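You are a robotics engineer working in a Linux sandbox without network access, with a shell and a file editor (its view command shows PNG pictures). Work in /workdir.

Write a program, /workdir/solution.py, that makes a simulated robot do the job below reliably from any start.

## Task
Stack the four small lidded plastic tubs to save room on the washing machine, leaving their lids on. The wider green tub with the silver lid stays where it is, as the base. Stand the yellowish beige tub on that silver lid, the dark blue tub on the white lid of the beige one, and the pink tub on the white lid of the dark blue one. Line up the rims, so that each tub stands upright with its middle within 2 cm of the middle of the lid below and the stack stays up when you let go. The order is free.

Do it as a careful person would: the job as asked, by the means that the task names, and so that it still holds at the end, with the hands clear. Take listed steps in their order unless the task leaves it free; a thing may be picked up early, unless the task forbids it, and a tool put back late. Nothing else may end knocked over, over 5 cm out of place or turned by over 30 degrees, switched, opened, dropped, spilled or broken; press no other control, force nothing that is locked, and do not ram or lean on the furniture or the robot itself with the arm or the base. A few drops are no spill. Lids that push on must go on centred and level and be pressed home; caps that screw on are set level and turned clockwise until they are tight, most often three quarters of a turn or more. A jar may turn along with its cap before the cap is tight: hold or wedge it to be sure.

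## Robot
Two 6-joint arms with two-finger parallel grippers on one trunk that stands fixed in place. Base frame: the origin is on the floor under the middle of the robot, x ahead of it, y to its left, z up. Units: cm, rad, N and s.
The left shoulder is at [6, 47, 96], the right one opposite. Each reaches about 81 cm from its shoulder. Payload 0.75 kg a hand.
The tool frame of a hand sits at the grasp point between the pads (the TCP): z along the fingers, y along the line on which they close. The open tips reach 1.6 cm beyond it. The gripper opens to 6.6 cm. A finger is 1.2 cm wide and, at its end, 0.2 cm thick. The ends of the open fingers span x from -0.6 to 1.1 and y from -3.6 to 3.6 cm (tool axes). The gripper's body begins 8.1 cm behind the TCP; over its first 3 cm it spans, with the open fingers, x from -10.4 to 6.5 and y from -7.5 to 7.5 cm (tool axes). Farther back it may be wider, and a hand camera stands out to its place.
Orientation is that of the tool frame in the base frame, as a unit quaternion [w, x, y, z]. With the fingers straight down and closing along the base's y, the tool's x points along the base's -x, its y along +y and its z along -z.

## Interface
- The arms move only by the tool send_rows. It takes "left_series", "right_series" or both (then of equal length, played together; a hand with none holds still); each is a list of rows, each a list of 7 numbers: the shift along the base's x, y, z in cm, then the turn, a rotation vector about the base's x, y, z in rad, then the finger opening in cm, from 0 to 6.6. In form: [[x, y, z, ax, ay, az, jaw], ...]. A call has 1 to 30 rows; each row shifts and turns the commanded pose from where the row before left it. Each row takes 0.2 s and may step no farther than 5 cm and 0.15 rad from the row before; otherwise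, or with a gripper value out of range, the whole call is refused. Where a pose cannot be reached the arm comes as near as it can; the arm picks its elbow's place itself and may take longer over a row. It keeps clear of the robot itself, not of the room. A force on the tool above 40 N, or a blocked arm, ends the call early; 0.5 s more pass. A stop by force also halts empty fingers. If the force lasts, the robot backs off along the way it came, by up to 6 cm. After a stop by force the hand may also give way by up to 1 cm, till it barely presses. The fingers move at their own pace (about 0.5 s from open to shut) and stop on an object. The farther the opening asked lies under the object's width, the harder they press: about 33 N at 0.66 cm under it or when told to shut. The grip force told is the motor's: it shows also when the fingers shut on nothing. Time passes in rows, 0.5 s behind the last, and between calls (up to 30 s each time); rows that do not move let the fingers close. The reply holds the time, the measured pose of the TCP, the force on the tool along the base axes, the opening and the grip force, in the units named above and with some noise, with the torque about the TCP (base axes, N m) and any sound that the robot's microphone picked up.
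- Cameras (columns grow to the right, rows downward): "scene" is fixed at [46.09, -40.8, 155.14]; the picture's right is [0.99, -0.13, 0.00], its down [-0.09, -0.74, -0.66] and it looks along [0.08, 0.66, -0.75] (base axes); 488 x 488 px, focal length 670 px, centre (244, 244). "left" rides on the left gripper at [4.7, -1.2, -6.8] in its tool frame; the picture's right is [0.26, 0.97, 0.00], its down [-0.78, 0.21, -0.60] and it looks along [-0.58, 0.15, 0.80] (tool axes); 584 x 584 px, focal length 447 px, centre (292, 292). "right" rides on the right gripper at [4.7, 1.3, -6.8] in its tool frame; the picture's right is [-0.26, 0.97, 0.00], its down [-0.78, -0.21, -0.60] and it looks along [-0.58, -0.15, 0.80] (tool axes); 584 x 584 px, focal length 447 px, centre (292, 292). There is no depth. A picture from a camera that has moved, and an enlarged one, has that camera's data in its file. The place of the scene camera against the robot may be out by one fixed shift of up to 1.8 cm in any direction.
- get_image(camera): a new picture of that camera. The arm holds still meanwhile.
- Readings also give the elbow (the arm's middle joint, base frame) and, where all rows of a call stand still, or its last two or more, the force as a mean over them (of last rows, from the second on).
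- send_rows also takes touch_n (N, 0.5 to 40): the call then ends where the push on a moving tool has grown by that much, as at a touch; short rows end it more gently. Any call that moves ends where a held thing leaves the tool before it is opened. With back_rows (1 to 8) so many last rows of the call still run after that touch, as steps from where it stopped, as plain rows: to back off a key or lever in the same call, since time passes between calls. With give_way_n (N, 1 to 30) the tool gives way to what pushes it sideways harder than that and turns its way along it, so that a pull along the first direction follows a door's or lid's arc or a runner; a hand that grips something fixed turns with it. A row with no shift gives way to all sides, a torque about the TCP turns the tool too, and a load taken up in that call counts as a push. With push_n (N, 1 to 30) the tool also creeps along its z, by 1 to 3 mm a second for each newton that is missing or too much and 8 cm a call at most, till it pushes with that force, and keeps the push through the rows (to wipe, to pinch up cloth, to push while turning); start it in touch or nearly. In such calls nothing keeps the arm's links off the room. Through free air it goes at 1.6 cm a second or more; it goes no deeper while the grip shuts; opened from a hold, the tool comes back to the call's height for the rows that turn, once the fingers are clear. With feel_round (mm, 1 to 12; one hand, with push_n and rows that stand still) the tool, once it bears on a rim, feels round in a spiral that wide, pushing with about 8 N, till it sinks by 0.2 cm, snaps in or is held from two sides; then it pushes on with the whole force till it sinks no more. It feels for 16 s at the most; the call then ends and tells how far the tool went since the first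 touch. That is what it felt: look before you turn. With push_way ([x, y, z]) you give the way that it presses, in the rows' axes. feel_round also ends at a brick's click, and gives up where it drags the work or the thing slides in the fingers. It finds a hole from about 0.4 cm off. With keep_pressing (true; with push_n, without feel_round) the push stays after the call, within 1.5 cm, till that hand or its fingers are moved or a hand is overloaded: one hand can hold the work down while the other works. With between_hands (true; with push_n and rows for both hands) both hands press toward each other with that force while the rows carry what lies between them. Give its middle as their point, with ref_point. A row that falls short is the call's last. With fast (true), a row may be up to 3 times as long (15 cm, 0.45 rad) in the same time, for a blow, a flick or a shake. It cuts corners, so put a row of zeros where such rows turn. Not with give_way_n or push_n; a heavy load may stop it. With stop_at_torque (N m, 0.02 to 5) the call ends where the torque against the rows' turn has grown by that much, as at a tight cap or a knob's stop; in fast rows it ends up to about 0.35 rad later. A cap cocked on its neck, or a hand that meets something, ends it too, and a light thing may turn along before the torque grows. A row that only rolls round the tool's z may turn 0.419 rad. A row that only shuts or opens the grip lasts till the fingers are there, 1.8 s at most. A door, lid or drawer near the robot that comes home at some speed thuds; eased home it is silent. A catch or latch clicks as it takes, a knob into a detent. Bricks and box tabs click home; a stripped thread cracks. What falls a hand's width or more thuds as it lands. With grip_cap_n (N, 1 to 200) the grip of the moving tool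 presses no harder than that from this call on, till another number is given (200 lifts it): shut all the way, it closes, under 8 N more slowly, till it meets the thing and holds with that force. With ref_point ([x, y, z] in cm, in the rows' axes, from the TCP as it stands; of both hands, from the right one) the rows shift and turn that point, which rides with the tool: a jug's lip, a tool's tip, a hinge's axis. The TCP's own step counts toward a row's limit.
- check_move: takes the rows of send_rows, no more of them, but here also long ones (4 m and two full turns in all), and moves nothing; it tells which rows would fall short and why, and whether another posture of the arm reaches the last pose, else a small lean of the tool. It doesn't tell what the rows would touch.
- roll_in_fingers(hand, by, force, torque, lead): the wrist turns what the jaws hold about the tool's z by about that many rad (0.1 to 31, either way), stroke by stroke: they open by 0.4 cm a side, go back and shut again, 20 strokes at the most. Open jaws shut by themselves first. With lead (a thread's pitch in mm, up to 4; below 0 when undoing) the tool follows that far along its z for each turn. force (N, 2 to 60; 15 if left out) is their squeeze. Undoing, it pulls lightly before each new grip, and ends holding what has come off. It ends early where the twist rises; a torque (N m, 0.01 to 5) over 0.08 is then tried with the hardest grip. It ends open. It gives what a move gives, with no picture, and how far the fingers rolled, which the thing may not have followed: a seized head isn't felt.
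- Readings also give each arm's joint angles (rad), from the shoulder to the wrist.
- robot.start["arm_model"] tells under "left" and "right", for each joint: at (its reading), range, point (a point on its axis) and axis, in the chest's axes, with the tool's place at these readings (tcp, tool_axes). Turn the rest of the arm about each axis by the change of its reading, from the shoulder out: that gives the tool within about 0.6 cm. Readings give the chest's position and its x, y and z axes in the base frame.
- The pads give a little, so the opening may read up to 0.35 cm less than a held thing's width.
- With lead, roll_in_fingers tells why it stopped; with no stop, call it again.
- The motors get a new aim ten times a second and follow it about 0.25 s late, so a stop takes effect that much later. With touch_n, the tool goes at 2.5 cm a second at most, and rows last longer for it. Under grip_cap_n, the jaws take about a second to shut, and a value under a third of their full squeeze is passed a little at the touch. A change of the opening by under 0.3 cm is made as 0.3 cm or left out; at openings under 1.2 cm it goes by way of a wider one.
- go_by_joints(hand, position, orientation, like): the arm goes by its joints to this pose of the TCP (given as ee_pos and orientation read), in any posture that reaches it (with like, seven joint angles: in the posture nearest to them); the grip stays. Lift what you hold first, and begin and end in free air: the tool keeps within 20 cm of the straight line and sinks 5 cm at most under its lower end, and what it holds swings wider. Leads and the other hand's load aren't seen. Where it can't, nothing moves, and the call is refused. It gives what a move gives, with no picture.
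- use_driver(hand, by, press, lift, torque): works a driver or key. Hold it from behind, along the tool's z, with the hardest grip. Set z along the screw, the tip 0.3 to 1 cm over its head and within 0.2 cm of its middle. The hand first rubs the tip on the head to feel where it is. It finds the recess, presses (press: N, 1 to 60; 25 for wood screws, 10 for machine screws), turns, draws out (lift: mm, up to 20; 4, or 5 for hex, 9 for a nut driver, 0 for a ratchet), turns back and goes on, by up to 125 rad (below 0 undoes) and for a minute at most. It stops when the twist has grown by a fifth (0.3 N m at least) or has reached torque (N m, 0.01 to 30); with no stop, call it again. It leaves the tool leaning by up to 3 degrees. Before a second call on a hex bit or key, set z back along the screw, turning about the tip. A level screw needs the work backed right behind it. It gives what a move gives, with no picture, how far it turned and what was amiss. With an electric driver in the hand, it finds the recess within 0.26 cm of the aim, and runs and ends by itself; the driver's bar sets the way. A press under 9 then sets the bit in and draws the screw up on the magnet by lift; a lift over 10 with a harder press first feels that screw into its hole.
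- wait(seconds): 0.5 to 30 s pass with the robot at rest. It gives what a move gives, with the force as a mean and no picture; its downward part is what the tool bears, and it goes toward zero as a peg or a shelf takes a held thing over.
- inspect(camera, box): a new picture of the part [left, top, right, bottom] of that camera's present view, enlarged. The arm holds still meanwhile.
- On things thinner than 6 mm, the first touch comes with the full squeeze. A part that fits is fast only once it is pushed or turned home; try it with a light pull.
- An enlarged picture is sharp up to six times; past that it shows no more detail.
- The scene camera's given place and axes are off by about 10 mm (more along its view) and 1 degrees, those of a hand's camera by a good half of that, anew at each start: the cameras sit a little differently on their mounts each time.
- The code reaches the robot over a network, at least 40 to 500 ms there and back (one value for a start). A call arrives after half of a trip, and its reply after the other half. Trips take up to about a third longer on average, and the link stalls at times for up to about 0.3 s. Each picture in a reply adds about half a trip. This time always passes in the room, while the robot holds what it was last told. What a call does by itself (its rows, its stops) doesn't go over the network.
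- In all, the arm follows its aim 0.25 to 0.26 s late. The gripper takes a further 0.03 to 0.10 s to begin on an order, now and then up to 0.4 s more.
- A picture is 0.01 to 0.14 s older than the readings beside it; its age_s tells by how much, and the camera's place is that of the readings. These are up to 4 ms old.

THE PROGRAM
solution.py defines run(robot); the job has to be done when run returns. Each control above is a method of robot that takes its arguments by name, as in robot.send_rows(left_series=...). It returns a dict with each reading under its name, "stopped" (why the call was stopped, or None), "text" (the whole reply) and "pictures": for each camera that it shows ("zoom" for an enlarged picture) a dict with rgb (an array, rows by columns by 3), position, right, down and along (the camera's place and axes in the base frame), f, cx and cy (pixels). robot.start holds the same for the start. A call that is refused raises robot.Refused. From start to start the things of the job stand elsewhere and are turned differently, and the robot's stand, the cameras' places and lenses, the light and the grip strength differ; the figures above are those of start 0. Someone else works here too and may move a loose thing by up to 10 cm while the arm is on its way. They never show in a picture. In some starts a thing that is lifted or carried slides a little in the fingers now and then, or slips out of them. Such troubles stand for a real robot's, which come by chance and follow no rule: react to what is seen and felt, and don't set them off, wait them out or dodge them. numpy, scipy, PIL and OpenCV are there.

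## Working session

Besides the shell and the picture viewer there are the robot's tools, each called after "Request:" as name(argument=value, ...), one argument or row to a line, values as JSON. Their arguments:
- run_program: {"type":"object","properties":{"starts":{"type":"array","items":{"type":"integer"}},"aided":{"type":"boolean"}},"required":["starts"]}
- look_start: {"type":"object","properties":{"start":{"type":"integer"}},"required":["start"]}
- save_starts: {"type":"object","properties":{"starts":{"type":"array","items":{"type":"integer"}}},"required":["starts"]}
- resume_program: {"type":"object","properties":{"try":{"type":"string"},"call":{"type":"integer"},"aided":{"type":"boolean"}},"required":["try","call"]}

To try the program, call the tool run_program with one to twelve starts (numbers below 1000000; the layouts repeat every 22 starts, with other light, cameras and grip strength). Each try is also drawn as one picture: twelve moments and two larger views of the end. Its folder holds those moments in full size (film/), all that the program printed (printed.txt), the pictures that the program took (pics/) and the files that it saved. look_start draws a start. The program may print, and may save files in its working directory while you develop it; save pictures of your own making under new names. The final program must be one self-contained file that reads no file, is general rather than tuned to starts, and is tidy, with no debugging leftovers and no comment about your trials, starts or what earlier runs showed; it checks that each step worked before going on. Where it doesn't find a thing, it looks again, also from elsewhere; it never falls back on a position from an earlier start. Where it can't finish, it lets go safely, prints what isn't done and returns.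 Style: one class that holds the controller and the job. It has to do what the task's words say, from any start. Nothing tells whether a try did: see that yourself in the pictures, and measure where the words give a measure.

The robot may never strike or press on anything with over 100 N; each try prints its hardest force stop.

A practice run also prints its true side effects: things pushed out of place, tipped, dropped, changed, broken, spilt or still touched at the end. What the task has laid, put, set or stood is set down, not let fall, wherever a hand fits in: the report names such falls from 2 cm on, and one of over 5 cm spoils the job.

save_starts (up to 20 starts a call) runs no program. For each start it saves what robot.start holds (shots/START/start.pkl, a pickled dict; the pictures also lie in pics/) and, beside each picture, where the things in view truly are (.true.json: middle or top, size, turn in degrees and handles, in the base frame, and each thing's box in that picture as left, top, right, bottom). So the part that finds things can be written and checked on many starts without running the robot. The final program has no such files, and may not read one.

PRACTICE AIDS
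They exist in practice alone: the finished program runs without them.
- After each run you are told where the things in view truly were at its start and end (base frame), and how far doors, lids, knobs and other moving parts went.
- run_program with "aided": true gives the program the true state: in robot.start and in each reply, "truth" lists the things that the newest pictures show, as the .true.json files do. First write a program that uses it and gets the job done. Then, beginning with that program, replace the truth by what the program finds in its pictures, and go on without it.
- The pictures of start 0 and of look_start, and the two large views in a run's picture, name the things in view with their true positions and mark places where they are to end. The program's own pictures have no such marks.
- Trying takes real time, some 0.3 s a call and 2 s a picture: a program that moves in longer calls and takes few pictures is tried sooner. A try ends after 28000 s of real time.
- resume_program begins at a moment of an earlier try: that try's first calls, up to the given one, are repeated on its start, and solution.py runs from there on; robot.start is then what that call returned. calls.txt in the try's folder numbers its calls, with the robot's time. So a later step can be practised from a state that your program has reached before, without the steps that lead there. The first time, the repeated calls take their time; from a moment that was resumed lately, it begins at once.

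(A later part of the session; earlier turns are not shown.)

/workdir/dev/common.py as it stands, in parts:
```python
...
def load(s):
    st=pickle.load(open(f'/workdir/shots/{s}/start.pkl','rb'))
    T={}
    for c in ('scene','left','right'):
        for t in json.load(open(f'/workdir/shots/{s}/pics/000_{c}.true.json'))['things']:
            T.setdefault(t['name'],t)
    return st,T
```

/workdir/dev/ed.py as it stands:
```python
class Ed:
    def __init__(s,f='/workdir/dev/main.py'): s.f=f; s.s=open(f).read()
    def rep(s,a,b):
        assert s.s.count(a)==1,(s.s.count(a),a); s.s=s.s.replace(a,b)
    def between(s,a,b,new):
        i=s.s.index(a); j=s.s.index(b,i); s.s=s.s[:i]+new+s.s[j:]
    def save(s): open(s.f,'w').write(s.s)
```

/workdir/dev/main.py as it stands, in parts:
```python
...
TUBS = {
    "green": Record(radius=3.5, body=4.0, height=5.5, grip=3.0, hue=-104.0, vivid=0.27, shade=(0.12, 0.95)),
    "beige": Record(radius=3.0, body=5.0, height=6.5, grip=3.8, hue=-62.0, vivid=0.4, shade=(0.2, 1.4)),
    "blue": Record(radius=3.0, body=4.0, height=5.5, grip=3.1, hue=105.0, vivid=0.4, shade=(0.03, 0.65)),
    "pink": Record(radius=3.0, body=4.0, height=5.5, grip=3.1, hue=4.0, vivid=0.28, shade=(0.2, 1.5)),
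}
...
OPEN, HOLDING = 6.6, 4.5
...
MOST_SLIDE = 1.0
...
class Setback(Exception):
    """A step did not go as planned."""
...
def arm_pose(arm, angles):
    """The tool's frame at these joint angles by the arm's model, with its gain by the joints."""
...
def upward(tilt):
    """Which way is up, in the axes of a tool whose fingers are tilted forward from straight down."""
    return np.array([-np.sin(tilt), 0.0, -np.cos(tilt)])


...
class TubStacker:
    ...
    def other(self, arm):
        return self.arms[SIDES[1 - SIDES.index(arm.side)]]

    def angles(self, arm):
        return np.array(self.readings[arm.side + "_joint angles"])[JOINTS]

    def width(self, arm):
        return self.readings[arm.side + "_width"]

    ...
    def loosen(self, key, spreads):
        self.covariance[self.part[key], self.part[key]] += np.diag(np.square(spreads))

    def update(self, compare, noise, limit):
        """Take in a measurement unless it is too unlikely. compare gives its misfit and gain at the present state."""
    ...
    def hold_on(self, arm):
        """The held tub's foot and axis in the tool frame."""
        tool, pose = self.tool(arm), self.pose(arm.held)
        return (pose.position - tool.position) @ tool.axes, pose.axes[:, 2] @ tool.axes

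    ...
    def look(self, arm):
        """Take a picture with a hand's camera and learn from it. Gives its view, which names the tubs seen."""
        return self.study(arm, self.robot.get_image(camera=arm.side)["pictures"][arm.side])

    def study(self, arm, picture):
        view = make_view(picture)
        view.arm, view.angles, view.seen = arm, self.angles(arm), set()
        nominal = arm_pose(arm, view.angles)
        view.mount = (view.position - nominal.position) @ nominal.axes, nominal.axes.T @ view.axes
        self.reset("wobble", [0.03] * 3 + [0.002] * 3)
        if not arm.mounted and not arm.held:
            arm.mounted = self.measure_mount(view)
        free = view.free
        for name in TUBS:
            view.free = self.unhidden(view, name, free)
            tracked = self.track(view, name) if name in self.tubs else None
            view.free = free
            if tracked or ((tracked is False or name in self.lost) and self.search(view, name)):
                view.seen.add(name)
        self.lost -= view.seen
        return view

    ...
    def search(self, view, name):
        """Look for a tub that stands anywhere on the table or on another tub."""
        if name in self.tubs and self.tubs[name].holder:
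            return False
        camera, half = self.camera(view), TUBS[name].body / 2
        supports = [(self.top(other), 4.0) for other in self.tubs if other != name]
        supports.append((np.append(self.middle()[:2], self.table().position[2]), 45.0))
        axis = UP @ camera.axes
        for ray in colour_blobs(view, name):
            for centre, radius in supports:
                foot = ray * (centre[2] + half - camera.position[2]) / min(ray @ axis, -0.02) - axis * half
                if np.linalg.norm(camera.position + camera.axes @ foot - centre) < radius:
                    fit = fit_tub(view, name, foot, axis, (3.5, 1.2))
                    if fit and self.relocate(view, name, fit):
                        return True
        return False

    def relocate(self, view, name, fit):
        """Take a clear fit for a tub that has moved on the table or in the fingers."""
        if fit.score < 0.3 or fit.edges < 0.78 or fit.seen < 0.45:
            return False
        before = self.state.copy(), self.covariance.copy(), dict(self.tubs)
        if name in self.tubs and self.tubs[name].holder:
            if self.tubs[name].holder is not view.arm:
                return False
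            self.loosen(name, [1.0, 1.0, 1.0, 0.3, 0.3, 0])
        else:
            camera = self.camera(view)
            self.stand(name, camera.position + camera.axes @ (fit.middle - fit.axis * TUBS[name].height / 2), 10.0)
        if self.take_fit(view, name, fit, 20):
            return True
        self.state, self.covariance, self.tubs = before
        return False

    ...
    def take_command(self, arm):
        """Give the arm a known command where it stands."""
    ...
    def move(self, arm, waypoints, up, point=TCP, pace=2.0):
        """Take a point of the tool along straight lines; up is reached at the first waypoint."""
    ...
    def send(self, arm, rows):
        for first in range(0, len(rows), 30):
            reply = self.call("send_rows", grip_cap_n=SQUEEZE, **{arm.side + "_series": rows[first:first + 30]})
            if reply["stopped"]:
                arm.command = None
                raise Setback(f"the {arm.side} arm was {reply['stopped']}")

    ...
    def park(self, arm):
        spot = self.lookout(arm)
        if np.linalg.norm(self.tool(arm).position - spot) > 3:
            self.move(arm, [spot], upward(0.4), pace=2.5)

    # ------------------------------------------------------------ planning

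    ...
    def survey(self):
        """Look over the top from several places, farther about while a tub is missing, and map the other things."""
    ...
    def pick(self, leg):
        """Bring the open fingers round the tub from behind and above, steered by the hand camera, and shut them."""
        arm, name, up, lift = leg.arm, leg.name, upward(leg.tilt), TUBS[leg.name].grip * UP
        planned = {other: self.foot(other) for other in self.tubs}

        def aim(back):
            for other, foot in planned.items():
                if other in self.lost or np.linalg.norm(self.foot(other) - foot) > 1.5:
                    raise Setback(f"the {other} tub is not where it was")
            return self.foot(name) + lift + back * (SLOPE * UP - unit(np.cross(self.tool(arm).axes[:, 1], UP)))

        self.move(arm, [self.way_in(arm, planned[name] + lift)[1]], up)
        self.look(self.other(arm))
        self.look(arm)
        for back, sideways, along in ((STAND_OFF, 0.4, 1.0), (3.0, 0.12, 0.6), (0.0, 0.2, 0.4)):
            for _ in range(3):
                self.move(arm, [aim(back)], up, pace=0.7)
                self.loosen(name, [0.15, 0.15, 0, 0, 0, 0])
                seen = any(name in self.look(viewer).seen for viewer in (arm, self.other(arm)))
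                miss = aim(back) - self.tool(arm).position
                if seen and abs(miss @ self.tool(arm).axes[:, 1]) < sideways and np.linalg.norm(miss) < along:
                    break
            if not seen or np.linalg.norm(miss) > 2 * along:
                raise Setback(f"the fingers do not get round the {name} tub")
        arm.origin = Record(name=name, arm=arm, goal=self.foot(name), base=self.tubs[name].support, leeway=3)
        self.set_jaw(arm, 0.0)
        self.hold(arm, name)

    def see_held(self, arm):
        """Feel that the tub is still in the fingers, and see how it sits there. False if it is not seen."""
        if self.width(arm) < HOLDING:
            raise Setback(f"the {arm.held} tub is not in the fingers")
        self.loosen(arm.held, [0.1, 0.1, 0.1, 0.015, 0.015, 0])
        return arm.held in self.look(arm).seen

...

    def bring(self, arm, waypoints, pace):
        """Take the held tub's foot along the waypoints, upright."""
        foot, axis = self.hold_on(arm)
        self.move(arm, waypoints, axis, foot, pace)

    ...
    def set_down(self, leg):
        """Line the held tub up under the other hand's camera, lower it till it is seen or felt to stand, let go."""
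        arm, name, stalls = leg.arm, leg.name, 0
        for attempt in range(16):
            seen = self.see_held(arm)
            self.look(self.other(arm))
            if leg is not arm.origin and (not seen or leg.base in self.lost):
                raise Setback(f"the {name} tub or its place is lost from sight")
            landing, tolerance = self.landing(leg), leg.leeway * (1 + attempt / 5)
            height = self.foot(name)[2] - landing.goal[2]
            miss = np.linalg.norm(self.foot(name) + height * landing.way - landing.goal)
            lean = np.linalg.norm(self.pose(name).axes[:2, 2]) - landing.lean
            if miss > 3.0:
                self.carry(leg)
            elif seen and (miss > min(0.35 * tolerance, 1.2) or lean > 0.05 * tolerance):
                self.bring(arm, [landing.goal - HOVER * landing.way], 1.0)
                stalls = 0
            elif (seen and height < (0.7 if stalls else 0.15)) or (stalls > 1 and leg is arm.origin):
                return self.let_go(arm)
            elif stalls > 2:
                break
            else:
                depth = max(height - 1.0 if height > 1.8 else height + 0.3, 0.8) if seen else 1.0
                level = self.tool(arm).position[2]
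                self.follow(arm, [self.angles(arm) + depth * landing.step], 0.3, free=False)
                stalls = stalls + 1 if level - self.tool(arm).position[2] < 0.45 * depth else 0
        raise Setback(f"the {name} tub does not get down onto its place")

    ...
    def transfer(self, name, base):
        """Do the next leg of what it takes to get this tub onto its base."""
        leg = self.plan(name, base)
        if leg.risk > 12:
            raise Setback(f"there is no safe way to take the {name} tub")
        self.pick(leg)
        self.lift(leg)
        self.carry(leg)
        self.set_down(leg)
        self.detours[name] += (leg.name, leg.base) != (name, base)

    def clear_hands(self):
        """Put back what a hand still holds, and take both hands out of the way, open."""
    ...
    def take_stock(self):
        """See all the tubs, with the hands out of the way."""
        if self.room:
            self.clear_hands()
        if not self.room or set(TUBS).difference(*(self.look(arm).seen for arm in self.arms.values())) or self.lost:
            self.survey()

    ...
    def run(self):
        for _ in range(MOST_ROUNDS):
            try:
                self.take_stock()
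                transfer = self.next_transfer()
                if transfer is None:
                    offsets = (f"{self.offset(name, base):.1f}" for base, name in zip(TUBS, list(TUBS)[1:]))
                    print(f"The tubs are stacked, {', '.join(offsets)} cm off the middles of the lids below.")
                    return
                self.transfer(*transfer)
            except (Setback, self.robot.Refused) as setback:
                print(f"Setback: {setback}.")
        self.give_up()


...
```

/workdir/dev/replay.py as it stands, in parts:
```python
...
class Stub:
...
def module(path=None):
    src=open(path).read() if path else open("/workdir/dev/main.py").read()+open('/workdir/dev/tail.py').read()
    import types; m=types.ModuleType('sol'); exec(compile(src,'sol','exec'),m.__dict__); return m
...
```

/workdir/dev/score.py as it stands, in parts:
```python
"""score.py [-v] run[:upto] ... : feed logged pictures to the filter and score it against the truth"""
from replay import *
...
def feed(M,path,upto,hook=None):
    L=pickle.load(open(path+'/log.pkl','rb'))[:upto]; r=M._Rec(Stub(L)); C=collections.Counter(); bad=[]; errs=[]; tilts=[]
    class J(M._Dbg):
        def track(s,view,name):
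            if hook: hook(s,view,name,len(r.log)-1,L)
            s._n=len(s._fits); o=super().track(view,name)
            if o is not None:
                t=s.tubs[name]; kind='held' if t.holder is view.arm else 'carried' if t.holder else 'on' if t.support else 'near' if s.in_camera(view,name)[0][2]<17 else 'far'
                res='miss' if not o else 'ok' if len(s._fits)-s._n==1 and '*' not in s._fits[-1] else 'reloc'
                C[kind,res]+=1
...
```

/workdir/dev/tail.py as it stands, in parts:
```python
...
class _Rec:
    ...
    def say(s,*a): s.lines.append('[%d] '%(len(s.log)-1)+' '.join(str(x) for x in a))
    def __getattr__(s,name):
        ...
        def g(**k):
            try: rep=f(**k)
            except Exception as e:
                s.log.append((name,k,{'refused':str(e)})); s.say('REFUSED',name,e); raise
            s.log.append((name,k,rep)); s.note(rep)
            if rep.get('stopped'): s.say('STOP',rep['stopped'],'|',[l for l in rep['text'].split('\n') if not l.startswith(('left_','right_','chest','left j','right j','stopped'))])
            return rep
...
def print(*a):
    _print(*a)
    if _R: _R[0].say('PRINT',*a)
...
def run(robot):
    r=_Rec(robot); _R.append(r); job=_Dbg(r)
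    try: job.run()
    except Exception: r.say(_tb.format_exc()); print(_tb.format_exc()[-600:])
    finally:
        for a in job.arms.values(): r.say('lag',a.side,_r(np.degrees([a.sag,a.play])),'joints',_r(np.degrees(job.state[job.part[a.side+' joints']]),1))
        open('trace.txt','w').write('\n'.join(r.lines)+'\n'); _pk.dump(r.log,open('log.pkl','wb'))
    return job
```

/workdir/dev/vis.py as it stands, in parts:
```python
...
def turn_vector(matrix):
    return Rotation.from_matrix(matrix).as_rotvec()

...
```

```bash
cd /workdir/runs; grep -B22 -A16 'held up' 013_start24/trace.txt | sed -e 's/\[[-0-9., ]*\] e\[/ e[/g' | cut -c1-240; cat ../dev/replay.py ../dev/slides.py; df -h /workdir | tail -1
```

```text
[223] look left blue e[-0.4, 0.6, 0.0] | bl(0.58 0.85 0.60 d0.22 a0.3) 
[224] move left t 464.0 [52.7, 17.6, 90.4] err(rad,lat,z) [0.05, 0.09, 0.11] lean [-0.1, 0.4] q [0.53, 0.39, 1.99, 0.03, -0.34, 0.04] F [-10.0, 6.7, 5.3] w 6.6
[225] look left blue e[-0.5, 0.6, 0.0] | bl(0.54 0.83 0.64 d0.08 a0.1) 
[226] move left t 465.9 [52.6, 17.6, 90.4] err(rad,lat,z) [-0.02, 0.09, -0.16] lean [0.2, -0.2] q [0.53, 0.39, 1.99, 0.02, -0.34, 0.04] F [1.6, 0.4, 2.8] w 6.6
[227] look left blue e[-0.5, 0.6, 0.0] | bl(0.55 0.85 0.64 d0.04 a0.4) 
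[228] move left t 469.3 [55.1, 16.0, 88.1] err(rad,lat,z) [0.07, 0.02, 0.05] lean [0.2, 0.2] q [0.53, 0.51, 1.86, 0.02, -0.33, 0.05] F [-12.0, 7.7, 3.1] w 6.6
[229] look left blue e[-0.5, 0.6, 0.0] | bl(0.61 0.91 0.40 d0.05 a1.0) 
[230] jaw left 0.0 5.83 19.3 F [-9.9, 3.8, 3.0]
[231] look left blue e[-0.4, 0.6, -0.0] | bl(0.58 0.88 0.54 d0.23 a0.3) 
[231]     hold [0.02, -0.08, -0.01] tilt 62.0 side -0.7 lean [-0.0, -0.2] w 5.83
[232] move left t 473.8 [55.1, 15.8, 87.0] err(rad,lat,z) [0.02, 0.06, 0.25] lean [0.3, 0.8] q [0.54, 0.46, 1.86, 0.02, -0.28, 0.07] F [-1.2, -0.2, -12.0] w 5.83
[233] look left blue e[-0.3, 0.5, 0.1] tilt1 | bl(0.56 0.80 0.73 d0.18 a1.1) 
[233]     hold [-0.09, 0.0, 0.04] tilt 62.0 side 0.0 lean [0.7, 1.4] w 5.83
[234] move left t 478.3 [55.1, 15.8, 100.1] err(rad,lat,z) [-0.19, 0.2, -0.28] lean [0.3, -0.3] q [0.55, 0.23, 1.73, -0.04, 0.09, 0.12] F [-0.1, 0.7, -12.4] w 5.83
[235] look left blue e[-0.4, 0.4, 0.1] tilt1 | bl(0.57 0.89 0.68 d0.08 a2.0) 
[235]     hold [-0.12, -0.02, 0.02] tilt 61.3 side -0.1 lean [-0.3, -0.0] w 5.83
[236] move left t 482.6 [52.1, 9.0, 100.1] err(rad,lat,z) [-0.0, 0.03, 0.53] lean [0.2, 1.3] q [0.67, 0.28, 1.64, 0.0, 0.13, 0.11] F [1.9, -1.8, 5.2] w 5.83
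[237] look left  |  
[238] look right beige e[-0.5, 0.6, 0.1]; blue e[-0.5, 0.5, 0.2] tilt2; green e[-0.5, 0.6, 0.1]; pink e[-0.5, 0.5, 0.1] | gr(0.93 0.98 1.00 d0.45 a0.5) be(0.88 0.96 1.00 d0.23 a0.3) bl(0.91 0.85 0.79 d0.53 a1.3) pi(0.76 0.88 1.00 d0.16 a0.2
[238]     hold [0.04, -0.06, -0.05] tilt 60.7 side -0.8 lean [-0.5, 1.0] w 5.83
[238] PRINT Setback: the blue tub or its place is lost from sight.
[239] move left t 488.3 [55.8, 15.7, 88.0] err(rad,lat,z) [0.09, 0.03, 7.51] lean [-0.4, -0.5] q [0.54, 0.32, 1.73, -0.14, 0.0, 0.23] F [1.6, -2.6, 4.8] w 5.83
[239] PRINT Setback: the left arm is held up on its way.
[241] move left t 493.8 [56.0, 16.0, 88.0] err(rad,lat,z) [0.12, 0.36, 0.39] lean [1.5, 2.3] q [0.52, 0.46, 1.79, -0.01, -0.19, 0.15] F [2.0, -2.5, 4.7] w 5.83
[242] look left  |  
[243] look right beige e[-0.5, 0.6, 0.1]; green e[-0.5, 0.6, 0.1]; pink e[-0.5, 0.5, 0.1] | gr(0.92 0.93 1.00 d0.49 a0.9) be(0.82 0.99 0.91 d0.32 a0.5) pi(0.76 0.85 1.00 d0.07 a0.4) 
[244] joint left t 496.6 [56.3, 16.4, 90.6] err [0.03, -0.02, 0.07] q [0.52, 0.47, 1.81, -0.01, -0.22, 0.15] F [1.2, -1.3, 4.2] w 5.83
[245] look left blue e[-0.5, 0.6, 0.2] tilt4 | bl(0.55 0.69 0.69 d0.12 a0.4) 
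[245]     hold [0.13, -0.02, -0.04] tilt 60.6 side -0.7 lean [1.4, 2.4] w 5.83
[246] look right beige e[-0.5, 0.6, 0.1]; green e[-0.5, 0.6, 0.1]; pink e[-0.5, 0.5, 0.1] | gr(0.92 0.93 1.00 d0.49 a0.9) be(0.82 0.99 0.93 d0.27 a0.3) pi(0.76 0.84 1.00 d0.06 a0.4) 
[247] joint left t 499.4 [56.0, 16.5, 89.4] err [0.06, 0.08, 0.24] q [0.52, 0.49, 1.83, -0.01, -0.26, 0.14] F [3.5, -1.8, 4.2] w 5.83
[248] look left blue e[-0.5, 0.6, 0.2] tilt4 | bl(0.54 0.68 0.71 d0.12 a1.4) 
[248]     hold [0.21, -0.02, -0.03] tilt 60.5 side -0.3 lean [1.6, 3.0] w 5.83
[249] look right beige e[-0.5, 0.6, 0.1]; green e[-0.5, 0.6, 0.1]; pink e[-0.5, 0.5, 0.1] | gr(0.92 0.90 1.00 d0.37 a0.8) be(0.84 0.99 0.84 d0.24 a0.5) pi(0.76 0.89 1.00 d0.07 a0.3) 
[250] joint left t 502.3 [55.7, 16.7, 88.6] err [0.09, 0.05, 0.59] q [0.52, 0.5, 1.85, 0.0, -0.31, 0.14] F [4.1, -2.8, 5.7] w 5.83
[251] look left blue e[-0.6, 0.5, -0.2] tilt5 | bl(0.50 0.82 0.49 d0.46 a0.9) 
[251]     hold [0.49, 0.01, 0.17] tilt 59.3 side -0.9 lean [-0.5, 3.6] w 5.83
[252] look right beige e[-0.5, 0.6, 0.1]; green e[-0.5, 0.6, 0.1]; pink e[-0.5, 0.5, 0.1] | gr(0.92 0.93 1.00 d0.28 a0.7) be(0.86 0.99 0.87 d0.22 a0.2) pi(0.76 0.90 1.00 d0.09 a0.2) 
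[253] jaw left 6.6 6.6 0.1 F [-5.1, 1.5, 3.7]
import sys,pickle,os,importlib.util
sys.path.insert(0,'/workdir/dev')
import numpy as np
class End(Exception): pass
class Stub:
    class Refused(Exception): pass
    def __init__(s,L,upto=None): s.L=L; s.i=0; s.start=L[0][2]; s.upto=upto or len(L)
    def __getattr__(s,name):
        def g(**k):
            s.i+=1
            if s.i>=s.upto: raise End()
            n,kk,r=s.L[s.i]
            if n!=name or kk.get('camera')!=k.get('camera'): raise End(f'diverged at {s.i}: {n} vs {name}')
            return r
        return g
def module(path=None):
    src=open(path).read() if path else open("/workdir/dev/main.py").read()+open('/workdir/dev/tail.py').read()
    import types; m=types.ModuleType('sol'); exec(compile(src,'sol','exec'),m.__dict__); return m
def survey_only(M,path,upto=None):
    """feed the pictures of the survey to the filter, whatever the moves were"""
    L=pickle.load(open(path,'rb')); r=M._Rec(Stub(L)); j=M._Dbg(r); views=[]
    for i,(n,k,rep) in enumerate(L[1:],1):
        r.note(rep); r.log.append(None)
        if n in('get_image','inspect'):
            views.append(j.study(j.arms[k['camera']],list(rep['pictures'].values())[0]))
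            if n=='inspect' and upto is None or i==upto: break
        else:
            old={s:j.angles(a) for s,a in j.arms.items()}; j.readings.update(rep)
            for s,a in j.arms.items():
                if s+'_series' in k: j.loosen(s+' joints',0.0005+0.004*np.minimum(np.abs(j.angles(a)-old[s]),0.5))
    return j,views,r
import pickle,sys,numpy as np
from scipy.spatial.transform import Rotation as R
N={'green':'clay mask','beige':'body butter','blue':'night cream','pink':'sugar scrub'}
for p in sys.argv[1:]:
    L=pickle.load(open(p+'/log.pkl','rb')); print(p); held={}; rd=dict(L[0][2]); T={}
    for i,(n,k,rep) in enumerate(L):
        rd.update(rep); fresh={t['name']:t for t in rep.get('truth',[]) or []}; T.update(fresh)
        for s in ('left','right'):
            pos=np.array(rd[s+'_ee_pos']); q=rd[s+'_orientation']; A=R.from_quat([*q[1:],q[0]]).as_matrix(); w=rd[s+'_width']
            if s+'_series' in k:
                jaw=k[s+'_series'][-1][6]
                if jaw==0 and s not in held:
                    nm=min(N,key=lambda m:np.linalg.norm(np.array(T[N[m]+' jar']['centre'])-pos)); held[s]=[nm,None,[]]
                if s in held and (jaw>0 or 'left the' in (rep.get('stopped') or '')):
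                    print('  ',s,held[s][0],' '.join(held[s][2]),'| LOST@%d'%i if jaw==0 else '| open@%d'%i); del held[s]
            if s in held and N[held[s][0]]+' jar' in fresh:
                t=fresh[N[held[s][0]]+' jar']; d=(np.array(t['centre'])-pos)@A
                if held[s][1] is None: held[s][1]=d; held[s][2].append('@%d'%i); held[s].append(d)
                elif np.linalg.norm(d-held[s][3])>0.35:
                    e=A@(d-held[s][1]); held[s][3]=d; held[s][2].append('[%d z%.1f h%.1f tilt%s w%.2f]'%(i,e[2],np.hypot(*e[:2]),t.get('tilt'),w))
/dev/vda        252G  1.9G   80G   3% /
```

```bash
cd /workdir/runs; sed -n 236,244p 013_start24/calls.txt; grep -E '^\[(19[5-9]|20[0-9]|21[0-9]|22[0-2])\] (move|joint)' 013_start24/trace.txt | cut -c1-200
python - <<'EOF'
import glob,re
import numpy as np
# forearm / roll drift near the wrist singularity over all recent traces
for f in sorted(glob.glob('/workdir/runs/01[123]*/trace.txt')):
    out=[]
    for l in open(f):
        m=re.match(r'\[(\d+)\] (move|joint) (\w+) t .* q (\[[^\]]*\])',l)
        if m:
            q=eval(m.group(4))
            if abs(q[3])>0.07: out.append('%s:f%.2f w%.2f'%(m.group(1),q[3],q[4]))
    print(f.split('/')[-2],' '.join(out[:12]))
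EOF
```

```text
236 482.6 s send_rows
237 482.9 s get_image
238 483.4 s get_image
239 488.3 s send_rows
240 489.4 s go_by_joints
241 493.8 s send_rows
242 494.1 s get_image
243 494.6 s get_image
244 496.6 s send_rows
[196] move left t 410.7 [51.0, 18.4, 94.8] err(rad,lat,z) [-0.06, 0.1, 0.15] lean [-0.1, -0.7] q [0.54, 0.24, 2.03, 0.06, -0.22, 0.0] F [-10.5, 4.2, 2.8] w 6.6
[199] move left t 414.3 [51.0, 18.4, 91.8] err(rad,lat,z) [0.14, -0.04, 0.22] lean [-0.7, -0.6] q [0.54, 0.32, 2.05, 0.03, -0.33, 0.02] F [1.4, -3.0, 6.2] w 6.6
[201] move left t 417.2 [52.6, 17.4, 90.3] err(rad,lat,z) [-0.15, -0.0, -0.08] lean [0.1, 0.1] q [0.54, 0.39, 1.99, 0.03, -0.34, 0.04] F [-11.6, 5.1, 4.3] w 6.6
[203] move left t 420.5 [55.1, 15.8, 88.0] err(rad,lat,z) [0.01, -0.03, -0.09] lean [0.1, 0.2] q [0.54, 0.52, 1.86, 0.01, -0.34, 0.05] F [-12.2, 5.2, 3.6] w 6.6
[207] move left t 425.2 [55.1, 15.7, 86.9] err(rad,lat,z) [0.09, 0.15, 0.4] lean [0.2, 0.9] q [0.54, 0.46, 1.84, 0.02, -0.26, 0.07] F [-0.2, 0.6, -10.0] w 5.92
[211] joint left t 428.6 [55.2, 15.8, 90.1] err [0.08, -0.04, 0.52] q [0.54, 0.47, 1.86, 0.01, -0.29, 0.08] F [2.1, -3.6, 5.2] w 5.92
[215] joint left t 434.5 [53.3, 17.8, 92.5] err [-0.07, 0.26, -0.04] q [0.53, 0.34, 1.84, -0.08, 0.05, 0.17] F [0.3, 2.1, -9.0] w 6.6
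[216] move left t 440.2 [29.3, 27.8, 109.0] err(rad,lat,z) [-0.12, -1.55, -0.73] lean [3.5, 2.8] q [0.77, -0.43, 1.96, -0.0, 1.23, 0.42] F [0.1, -0.1, -7.8] w 6.6
[219] move left t 457.6 [51.0, 18.6, 94.9] err(rad,lat,z) [0.13, 0.33, 0.38] lean [-0.3, -0.2] q [0.53, 0.24, 2.03, 0.04, -0.22, 0.02] F [-11.7, 4.4, 2.7] w 6.6
[222] move left t 461.2 [51.0, 18.6, 91.9] err(rad,lat,z) [0.14, 0.16, 0.12] lean [-0.7, -0.2] q [0.53, 0.31, 2.05, 0.02, -0.34, 0.03] F [3.9, -0.4, 6.3] w 6.6
011_start0 60:f-0.12 w0.06
011_start1 
011_start11 89:f0.09 w0.06
011_start14 96:f0.15 w-0.04 100:f0.08 w0.03
011_start18 
011_start6 
012_start12 
012_start13 181:f0.08 w-0.07
012_start15 
012_start16 150:f0.09 w-0.04
012_start19 120:f-0.13 w0.00 127:f0.12 w-0.04
012_start2 
012_start20 132:f0.13 w-0.01
012_start3 
012_start4 
012_start5 
012_start7 135:f-0.08 w-0.00 166:f0.08 w-0.04
012_start8 158:f0.12 w-0.01
013_start14 
013_start24 215:f-0.08 w0.05 239:f-0.14 w0.00 289:f-0.08 w-0.05
013_start36 223:f0.10 w-0.02
013_start38 195:f0.08 w-0.03 228:f0.09 w-0.03
```

```bash
cd /workdir; cat > solution.py <<'EOF'
def run(robot):
    print(robot.start['text'])
    print(sorted(robot.start))
EOF
```

```text
(no output)
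```

Request:
resume_program(
  try="013_start24",
  call=239,
  aided=true,
)

```text
start 24: the program ran to its end; ended at 488 s after 0 calls; force stops 0; side effects: jar is still touched; jar does not stay where it was left; picture: runs/014_start24/film.png
truly, at the start (base frame, cm): body butter jar middle [50.8, -5.0, 87.5], turned 90.0 degrees; clay mask lid middle [52.8, 8.0, 89.8], turned 90.0 degrees; night cream jar middle [50.8, 21.0, 87.0], turned 90.0 degrees; body butter lid middle [50.8, -5.0, 90.8], turned 90.0 degrees; sugar scrub jar middle [40.8, 3.0, 87.0], turned 90.0 degrees; night cream lid middle [50.8, 21.0, 89.8], turned 90.0 degrees; sugar scrub lid middle [40.8, 3.0, 89.8], turned 90.0 degrees; clay mask jar middle [52.8, 8.0, 87.0], turned 90.0 degrees; washing machine soap drawer middle [45.3, 18.6, 77.0], slid to 0.0 (shut 0.0, open 20.0); tumble dryer power button middle [35.0, 48.0, 76.0], slid to -0.0 (shut 0.0, open 0.2); washing machine program dial middle [36.2, 0.5, 77.6], turned to -0.0 degrees (shut 0.0, open 315.0); glass cleaner spray trigger middle [80.6, 25.7, 107.5], turned to -0.0 degrees (shut 0.0, open 20.0); glass cleaner spray middle [80.6, 22.0, 98.5], turned -90.0 degrees; limescale remover spray trigger middle [80.6, 9.7, 107.5], turned to -0.0 degrees (shut 0.0, open 20.0)
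truly, at the end (base frame, cm): body butter jar middle [52.7, 8.1, 93.0], turned 98.0 degrees; clay mask lid middle [52.8, 8.0, 89.8], turned 90.0 degrees; night cream jar middle [56.5, 15.3, 97.4], turned -150.0 degrees; body butter lid middle [52.7, 8.1, 96.3], turned 98.0 degrees; sugar scrub jar middle [41.3, 9.4, 87.0], turned -123.0 degrees; night cream lid middle [56.5, 15.3, 100.2], turned -150.0 degrees; clay mask jar middle [52.8, 8.0, 87.0], turned 90.0 degrees; sugar scrub lid middle [41.3, 9.4, 89.8], turned -123.0 degrees; dosing cup middle [40.4, -18.0, 88.5], turned 90.0 degrees; washing machine soap drawer middle [45.3, 18.6, 77.0], slid to 0.0 (shut 0.0, open 20.0); glass cleaner spray middle [80.6, 22.0, 98.5], turned -90.0 degrees; limescale remover spray trigger middle [80.6, 9.7, 107.5], turned to -0.0 degrees (shut 0.0, open 20.0); limescale remover spray middle [80.6, 6.0, 98.5], turned -90.0 degrees; glass cleaner spray trigger middle [80.6, 25.7, 107.5], turned to -0.0 degrees (shut 0.0, open 20.0); jug of liquid wash middle [60.4, -18.0, 91.5], turned -90.0 degrees; washing machine power button middle [37.0, -15.0, 76.0], slid to -0.0 (shut 0.0, open 0.2)
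truly, parts that move: washing machine soap drawer slides from 0 (shut) to 200 (open) mm: 0 at the start, 0 to 0 on the way, 0 at the end; tumble dryer power button slides from 0 (shut) to 2 (open) mm: -0 at the start, -0 to -0 on the way, -0 at the end; washing machine program dial turns from 0 (shut) to 315 (open) degrees: -0 at the start, -0 to -0 on the way, -0 at the end; glass cleaner spray trigger turns from 0 (shut) to 20 (open) degrees: -0 at the start, -0 to -0 on the way, -0 at the end; limescale remover spray trigger turns from 0 (shut) to 20 (open) degrees: -0 at the start, -0 to -0 on the way, -0 at the end; tumble dryer program dial turns from 0 (shut) to 315 (open) degrees: -0 at the start, -0 to -0 on the way, -0 at the end; washing machine power button slides from 0 (shut) to 2 (open) mm: -0 at the start, -0 to -0 on the way, -0 at the end; washing machine door turns from 0 (shut) to 130 (open) degrees: 0 at the start, 0 to 0 on the way, 0 at the end
t: 488.3
left_ee_pos: [57.04, 16.63, 99.14]
left_orientation: [0.49, 0.192, 0.836, -0.157]
left_force: [1.8, -2.2, 5.0]
left_ft_torque: [0.21, 0.25, 0.02]
left_width: 5.83
left_gripper_force: 19.1
left_joint angles: [0.538, 0.325, 0.0, 1.731, -0.145, 0.005, 0.229]
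left_elbow: [19.1, 39.2, 122.49]
left hand out of reach, approached as far as the arm can: row 18 (row 18: the arm can't take that pose from this posture; short by 0.4 cm and 0.0 rad)
right_ee_pos: [33.18, -15.14, 108.54]
right_orientation: [0.16, -0.344, 0.921, 0.088]
right_force: [0.0, 0.4, -0.1]
right_ft_torque: [-0.01, 0.0, -0.03]
right_width: 6.6
right_gripper_force: 0.2
right_joint angles: [0.866, -0.04, 0.0, 1.58, -0.002, 1.237, 0.15]
right_elbow: [9.11, -43.38, 126.21]
left joints allow a turn about the tool's z of: [6.109, -5.934]
chest position: [-0.0, 0.02, 95.99]
chest axes: [[1.0, 0.0, 0.0], [0.0, 1.0, 0.0], [0.0, 0.0, 1.0]]
['arm_model', 'chest axes', 'chest position', 'left hand out of reach, approached as far as the arm can', "left joints allow a turn about the tool's z of", 'left_ee_pos', 'left_elbow', 'left_force', 'left_ft_torque', 'left_gripper_force', 'left_joint angles', 'left_orientation', 'left_width', 'pictures', 'right_ee_pos', 'right_elbow', 'right_force', 'right_ft_torque', 'right_gripper_force', 'right_joint angles', 'right_orientation', 'right_width', 'stopped', 't', 'text', 'truth']
```

```bash
cd /workdir/dev; export OMP_NUM_THREADS=1 OPENBLAS_NUM_THREADS=1; python - <<'EOF'
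import pickle,numpy as np,glob
from replay import *
from scipy.spatial.transform import Rotation as R
M=module()
S=pickle.load(open('../shots/24/start.pkl','rb'))
for k,v in S['arm_model']['left'].items(): print(k,v)
print(S['left_ee_pos'],S['left_orientation'],S['left_joint angles'],S['chest position'])
for p in ['008_start0','008_start14','008_start6','009_start0','009_start14']:
    L=pickle.load(open('../runs/%s/log.pkl'%p,'rb')); j=M.TubStacker(Stub(L)); E={s:[] for s in M.SIDES}
    for n,k,rep in L[1:]:
        if 'left_ee_pos' not in rep: continue
        j.readings.update(rep)
        for s,a in j.arms.items():
            P=M.arm_pose(a,j.angles(a)); q=rep[s+'_orientation']; A=R.from_quat([*q[1:],q[0]]).as_matrix()
            E[s].append(np.r_[(rep[s+'_ee_pos']-P.position)@P.axes,M.turn_vector(P.axes.T@A)])
    for s in E: print(p,len(L),s,'mean',np.round(np.mean(E[s],0),4),'sd',np.round(np.std(E[s],0),4))
EOF
python - <<'EOF'
import glob,re
import numpy as np
for f in sorted(glob.glob('/workdir/runs/01[13]*/trace.txt')):
    for side in('left','right'):
        out=[]
        for l in open(f):
            m=re.match(r'\[(\d+)\] (move|joint) (\w+) t .* q (\[[^\]]*\])',l)
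            if m and m.group(3)==side:
                q=eval(m.group(4))
                if 0.08<abs(q[4])<0.45: out.append((int(m.group(1)),q[3]*np.sin(q[4])*1000))
        if out: print(f.split('/')[-2],side,' '.join('%d:%.0f'%(np.mean([c for c,_ in ch]),np.mean([e for _,e in ch])) for ch in [out[i:i+5] for i in range(0,len(out),5)]))
EOF
```

```text
at [0.57648, 0.1508, 0.0, 1.40918, 0.00017, 1.59488, 0.57439]
range [[-3.05433, 3.05433], [-1.81514, 1.22173], [0.0, 0.0], [0.03491, 3.10669], [-3.05433, 3.05433], [-1.8326, 2.19911], [-3.05433, 3.05433]]
point [[6.0, 47.0, -4.8], [6.0, 47.0, 0.0], [6.0, 47.0, 0.0], [14.71, 41.34, 28.77], [31.48, 30.43, 28.99], [39.86, 24.98, 29.1], [39.75, 25.06, 18.62]]
axis [[0.0, 0.0, -1.0], [0.5451, 0.8384, 0.0], [0.0, 0.0, 0.0], [0.5451, 0.8384, 0.0], [-0.8383, 0.5451, -0.011], [0.5451, 0.8384, -0.0001], [0.011, -0.007, 0.9999]]
slides [False, False, False, False, False, False, False]
tcp [39.65, 25.12, 9.12]
tool_axes [[-0.9999, 0.0013, 0.0102], [0.0014, 1.0, 0.007], [-0.0102, 0.007, -0.9999]]
[39.64, 25.14, 105.13] [-0.005, 0.001, 1.0, 0.004] [0.576, 0.15, 0.0, 1.408, 0.0, 1.595, 0.574] [-0.0, 0.02, 95.99]
008_start0 54 left mean [-0.0345  0.0115 -0.0041 -0.0006 -0.     -0.0004] sd [0.0298 0.0373 0.031  0.0008 0.0012 0.0011]
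008_start0 54 right mean [ 0.0042 -0.0146  0.0101  0.0001  0.0001 -0.0002] sd [0.0363 0.0418 0.0355 0.001  0.0011 0.0011]
008_start14 58 left mean [-0.0077 -0.0136  0.0058  0.0002  0.0002  0.0003] sd [0.0339 0.0277 0.032  0.0009 0.0014 0.0009]
008_start14 58 right mean [-0.0049 -0.0104 -0.0258  0.0002 -0.0004  0.0004] sd [0.0344 0.0302 0.0327 0.0012 0.0013 0.0008]
008_start6 57 left mean [0.0088 0.0004 0.0163 0.0003 0.0003 0.0004] sd [0.027  0.0264 0.0289 0.0011 0.0011 0.0013]
008_start6 57 right mean [ 0.0149  0.0063  0.0278 -0.0002  0.0006 -0.0002] sd [0.0271 0.0357 0.0319 0.0008 0.0009 0.0008]
009_start0 74 left mean [-0.0216 -0.0022  0.0077 -0.0002 -0.0002  0.0001] sd [0.0428 0.0396 0.0301 0.0011 0.0013 0.0011]
009_start0 74 right mean [-0.0148 -0.028   0.0589  0.001  -0.0002  0.0009] sd [0.0073 0.0124 0.0094 0.0009 0.0005 0.0009]
009_start14 73 left mean [-0.0054 -0.0083  0.0043 -0.0001  0.0001 -0.0003] sd [0.0408 0.0354 0.0306 0.001  0.0012 0.0011]
009_start14 73 right mean [-0.0128 -0.0105 -0.0265 -0.0004  0.0003  0.0001] sd [0.0175 0.0049 0.0153 0.0005 0.0005 0.0004]
011_start0 left 64:1 85:-2 106:-0 129:0
011_start1 left 61:1 75:-1
011_start1 right 98:-0 106:-4
011_start11 left 72:0
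011_start11 right 26:-1 95:1 119:-0 129:0
011_start14 left 63:1 77:-4
011_start18 left 56:2 73:4 88:-2 116:3 155:4
011_start6 left 57:1 70:-1 79:-5
011_start6 right 26:-1 81:-5 111:-3 134:-7
013_start14 left 208:4 220:0
013_start14 right 162:-2
013_start24 left 114:-5 133:-4 147:-3 180:-6 204:-6 223:-8 237:-1 255:2 270:-1 292:1
013_start36 left 230:2 245:0 261:1 270:-4
013_start36 right 184:2 193:-0
013_start38 left 134:2 156:1 204:2 221:-0 244:4 257:0
```

```bash
cd /workdir/dev; python - <<'EOF'
from ed import Ed
e=Ed()
e.rep("""            if reply["stopped"]:
                arm.command = None
                raise Setback(f"the {arm.side} arm was {reply['stopped']}")""",
"""            if reply["stopped"] or "out of reach" in reply["text"]:
                arm.command = None
                raise Setback(f"the {arm.side} arm's move is cut short: {reply['stopped'] or 'out of reach'}")""")
e.rep("""            self.move(arm, [spot], upward(0.4), pace=2.5)
""","""            self.move(arm, [spot], upward(0.4), pace=2.5)
            self.take_command(arm)
""")
e.between("        if fit.score < 0.3 or","        before = self.state.copy(), self.covariance","""        holder = name in self.tubs and self.tubs[name].holder
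        if holder:
            clear = holder is view.arm and fit.edges > 0.72
        else:
            clear = fit.seen > 0.45 and fit.edges > max(0.78, 1.08 - fit.score / 2)
        if not clear or fit.score < 0.3:
            return False
""")
e.rep("""        if name in self.tubs and self.tubs[name].holder:
            if self.tubs[name].holder is not view.arm:
                return False
            self.loosen""","""        if holder:
            self.loosen""")
e.between("    def see_held(self, arm):","    def bring(self","""    def feel_hold(self, arm):
        \"\"\"Feel that the tub is still in the fingers, where it may have crept a little.\"\"\"
        if self.width(arm) < HOLDING:
            raise Setback(f"the {arm.held} tub is not in the fingers")
        self.loosen(arm.held, [0.1, 0.1, 0.1, 0.015, 0.015, 0])

    def check_hold(self, arm):
        self.feel_hold(arm)
        if not self.sees(arm, arm.held):
            raise Setback(f"the {arm.held} tub is not seen in the fingers")
        foot, axis = self.hold_on(arm)
        if np.linalg.norm(foot + axis * TUBS[arm.held].grip) > MOST_SLIDE:
            raise Setback(f"the {arm.held} tub has slid in the fingers")

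""")
e.rep("""                seen = any(name in self.look(viewer).seen for viewer in (arm, self.other(arm)))
""","""                seen = self.sees(arm, name)
""")
e.rep("""    def study(self, arm, picture):""","""    def sees(self, arm, name):
        \"\"\"Whether this hand's camera, or else the other hand's, shows the tub.\"\"\"
        return name in self.look(arm).seen or name in self.look(self.other(arm)).seen

    def look_with_both(self):
        \"\"\"The names of the tubs that either hand's camera shows.\"\"\"
        return set().union(*(self.look(arm).seen for arm in self.arms.values()))

    def study(self, arm, picture):""")
e.rep("""        self.look(self.other(arm))
        self.look(arm)
""","""        self.look_with_both()
""")
e.rep("""        arm, name, stalls = leg.arm, leg.name, 0
        for attempt in range(16):
            seen = self.see_held(arm)
            self.look(self.other(arm))
            if leg is not arm.origin and (not seen or leg.base in self.lost):
                raise Setback(f"the {name} tub or its place is lost from sight")
""","""        arm, name, stalls, base_seen = leg.arm, leg.name, 0, not leg.base
        for attempt in range(16):
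            self.feel_hold(arm)
            sighted = self.look_with_both()
            seen, base_seen = name in sighted, base_seen or leg.base in sighted
            if leg is not arm.origin and (not seen or not base_seen or leg.base in self.lost):
                raise Setback(f"the {name} tub or its place is lost from sight")
""")
e.rep("""        if not self.room or set(TUBS).difference(*(self.look(arm).seen for arm in self.arms.values())) or self.lost:
""","""        if not self.room or self.look_with_both() != set(TUBS) or self.lost:
""")
e.rep("""        if leg.risk > 12:
""","""        if leg.risk > 12:
            self.survey()
""")
e.rep("""            try:
                self.clear_hands()
                break""","""            try:
                self.take_stock()
                break""")
e.save()
t=open('tail.py').read()
t=t.replace("_pk.dump(r.log,open('log.pkl','wb'))","[_pk.dump(r.log[i:i+40],open('log_%02d.pkl'%(i//40),'wb')) for i in range(0,len(r.log),40)]")
t=t.replace("if rep.get('stopped'): s.say(","if 'out of reach' in rep.get('text',''): s.say('SHORT',[l for l in rep['text'].split('\\n') if 'out of reach' in l])\n            if rep.get('stopped'): s.say(")
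open('tail.py','w').write(t)
r=open('replay.py').read()
r=r.replace("class End","""import glob
def load(path):
    return [c for f in sorted(glob.glob(path+'/log*.pkl')) for c in pickle.load(open(f,'rb'))]
class End""",1)
open('replay.py','w').write(r)
for f in('score.py','slides.py'):
    s=open(f).read().replace("pickle.load(open(path+'/log.pkl','rb'))","load(path)").replace("pickle.load(open(p+'/log.pkl','rb'))","load(p)")
    if f=='slides.py': s='from replay import load\n'+s
    open(f,'w').write(s)
EOF
grep -n "def relocate" -A24 main.py; grep -n "Setback\|Refused" main.py | tail -12
python - <<'EOF'
# in set_down: was the base seen at the first pair of looks?
import glob,re
for f in sorted(glob.glob('/workdir/runs/01[123]*/trace.txt')):
    L=open(f).read().split('\n'); out=[]
    for i,l in enumerate(L):
        m=re.search(r'PLAN \w+ \w+ : (\w+) -> (\w+) (\w+)',l)
        if m and m.group(2)!='None':
            n,b,side=m.groups(); k=next((k for k in range(i,len(L)) if ' jaw %s 0.0'%side in L[k]),None)
            if k is None: continue
            o=next((k2 for k2 in range(k,len(L)) if re.search(r'\] look (?!%s)'%side,L[k2]) ),None)
            if o is None or any('PRINT' in x for x in L[i:o]): continue
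            own=[x for x in L[k:o] if ' look ' in x][-1]
            out.append(('O' if b in own.split('|')[0] else '-')+('X' if b in L[o].split('|')[0] else '-'))
    print(f.split('/')[-2],*out,end=' ; ')
EOF
```

```text
661:    def relocate(self, view, name, fit):
662-        """Take a clear fit for a tub that has moved on the table or in the fingers."""
663-        holder = name in self.tubs and self.tubs[name].holder
664-        if holder:
665-            clear = holder is view.arm and fit.edges > 0.72
666-        else:
667-            clear = fit.seen > 0.45 and fit.edges > max(0.78, 1.08 - fit.score / 2)
668-        if not clear or fit.score < 0.3:
669-            return False
670-        before = self.state.copy(), self.covariance.copy(), dict(self.tubs)
671-        if holder:
672-            self.loosen(name, [1.0, 1.0, 1.0, 0.3, 0.3, 0])
673-        else:
674-            camera = self.camera(view)
675-            self.stand(name, camera.position + camera.axes @ (fit.middle - fit.axis * TUBS[name].height / 2), 10.0)
676-        if self.take_fit(view, name, fit, 20):
677-            return True
678-        self.state, self.covariance, self.tubs = before
679-        return False
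680-
681-    def map_room(self, views):
682-        """Find what else stands this side of the tubs: space that shows against bare surface in none of the views,
683-        while most of the space round it does."""
684-        corner = np.round(np.append(self.foot("green")[:2] - (40, 50), self.table().position[2] + 1))
685-        cells = corner + np.moveaxis(np.indices((55, 100, 32)), 0, -1)
978:                raise Setback(f"the fingers do not get round the {name} tub")
986:            raise Setback(f"the {arm.held} tub is not in the fingers")
992:            raise Setback(f"the {arm.held} tub is not seen in the fingers")
995:            raise Setback(f"the {arm.held} tub has slid in the fingers")
1018:            raise Setback(f"the place for the {leg.name} tub is out of reach")
1038:                raise Setback(f"the {name} tub or its place is lost from sight")
1057:        raise Setback(f"the {name} tub does not get down onto its place")
1078:            raise Setback(f"there is no safe way to take the {name} tub")
1113:            except (Setback, self.robot.Refused) as setback:
1114:                print(f"Setback: {setback}.")
1129:            except (Setback, self.robot.Refused) as setback:
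1130:                print(f"Setback: {setback}.")
011_start0 -X -X -X -X ; 011_start1 -X -X -X ; 011_start11 -X -X -X ; 011_start14 -X -X -X ; 011_start18 -X -X -X -X ; 011_start6 -X -X -X ; 012_start12 -X -X -X ; 012_start13 -X -X -X -X ; 012_start15 -X -X -X ; 012_start16 -X -X -X ; 012_start19 -X -X -X -X ; 012_start2 -X -X -X ; 012_start20 -- -X -X -X ; 012_start3 -X -X -X ; 012_start4 -X -X -X ; 012_start5 -X -X -X -X ; 012_start7 -X -X -X ; 012_start8 -X -X -X -X ; 013_start14 -X -X -X ; 013_start24 -X -X -X -X ; 013_start36 -X -X -X ; 013_start38 -X -X -X ; 
```

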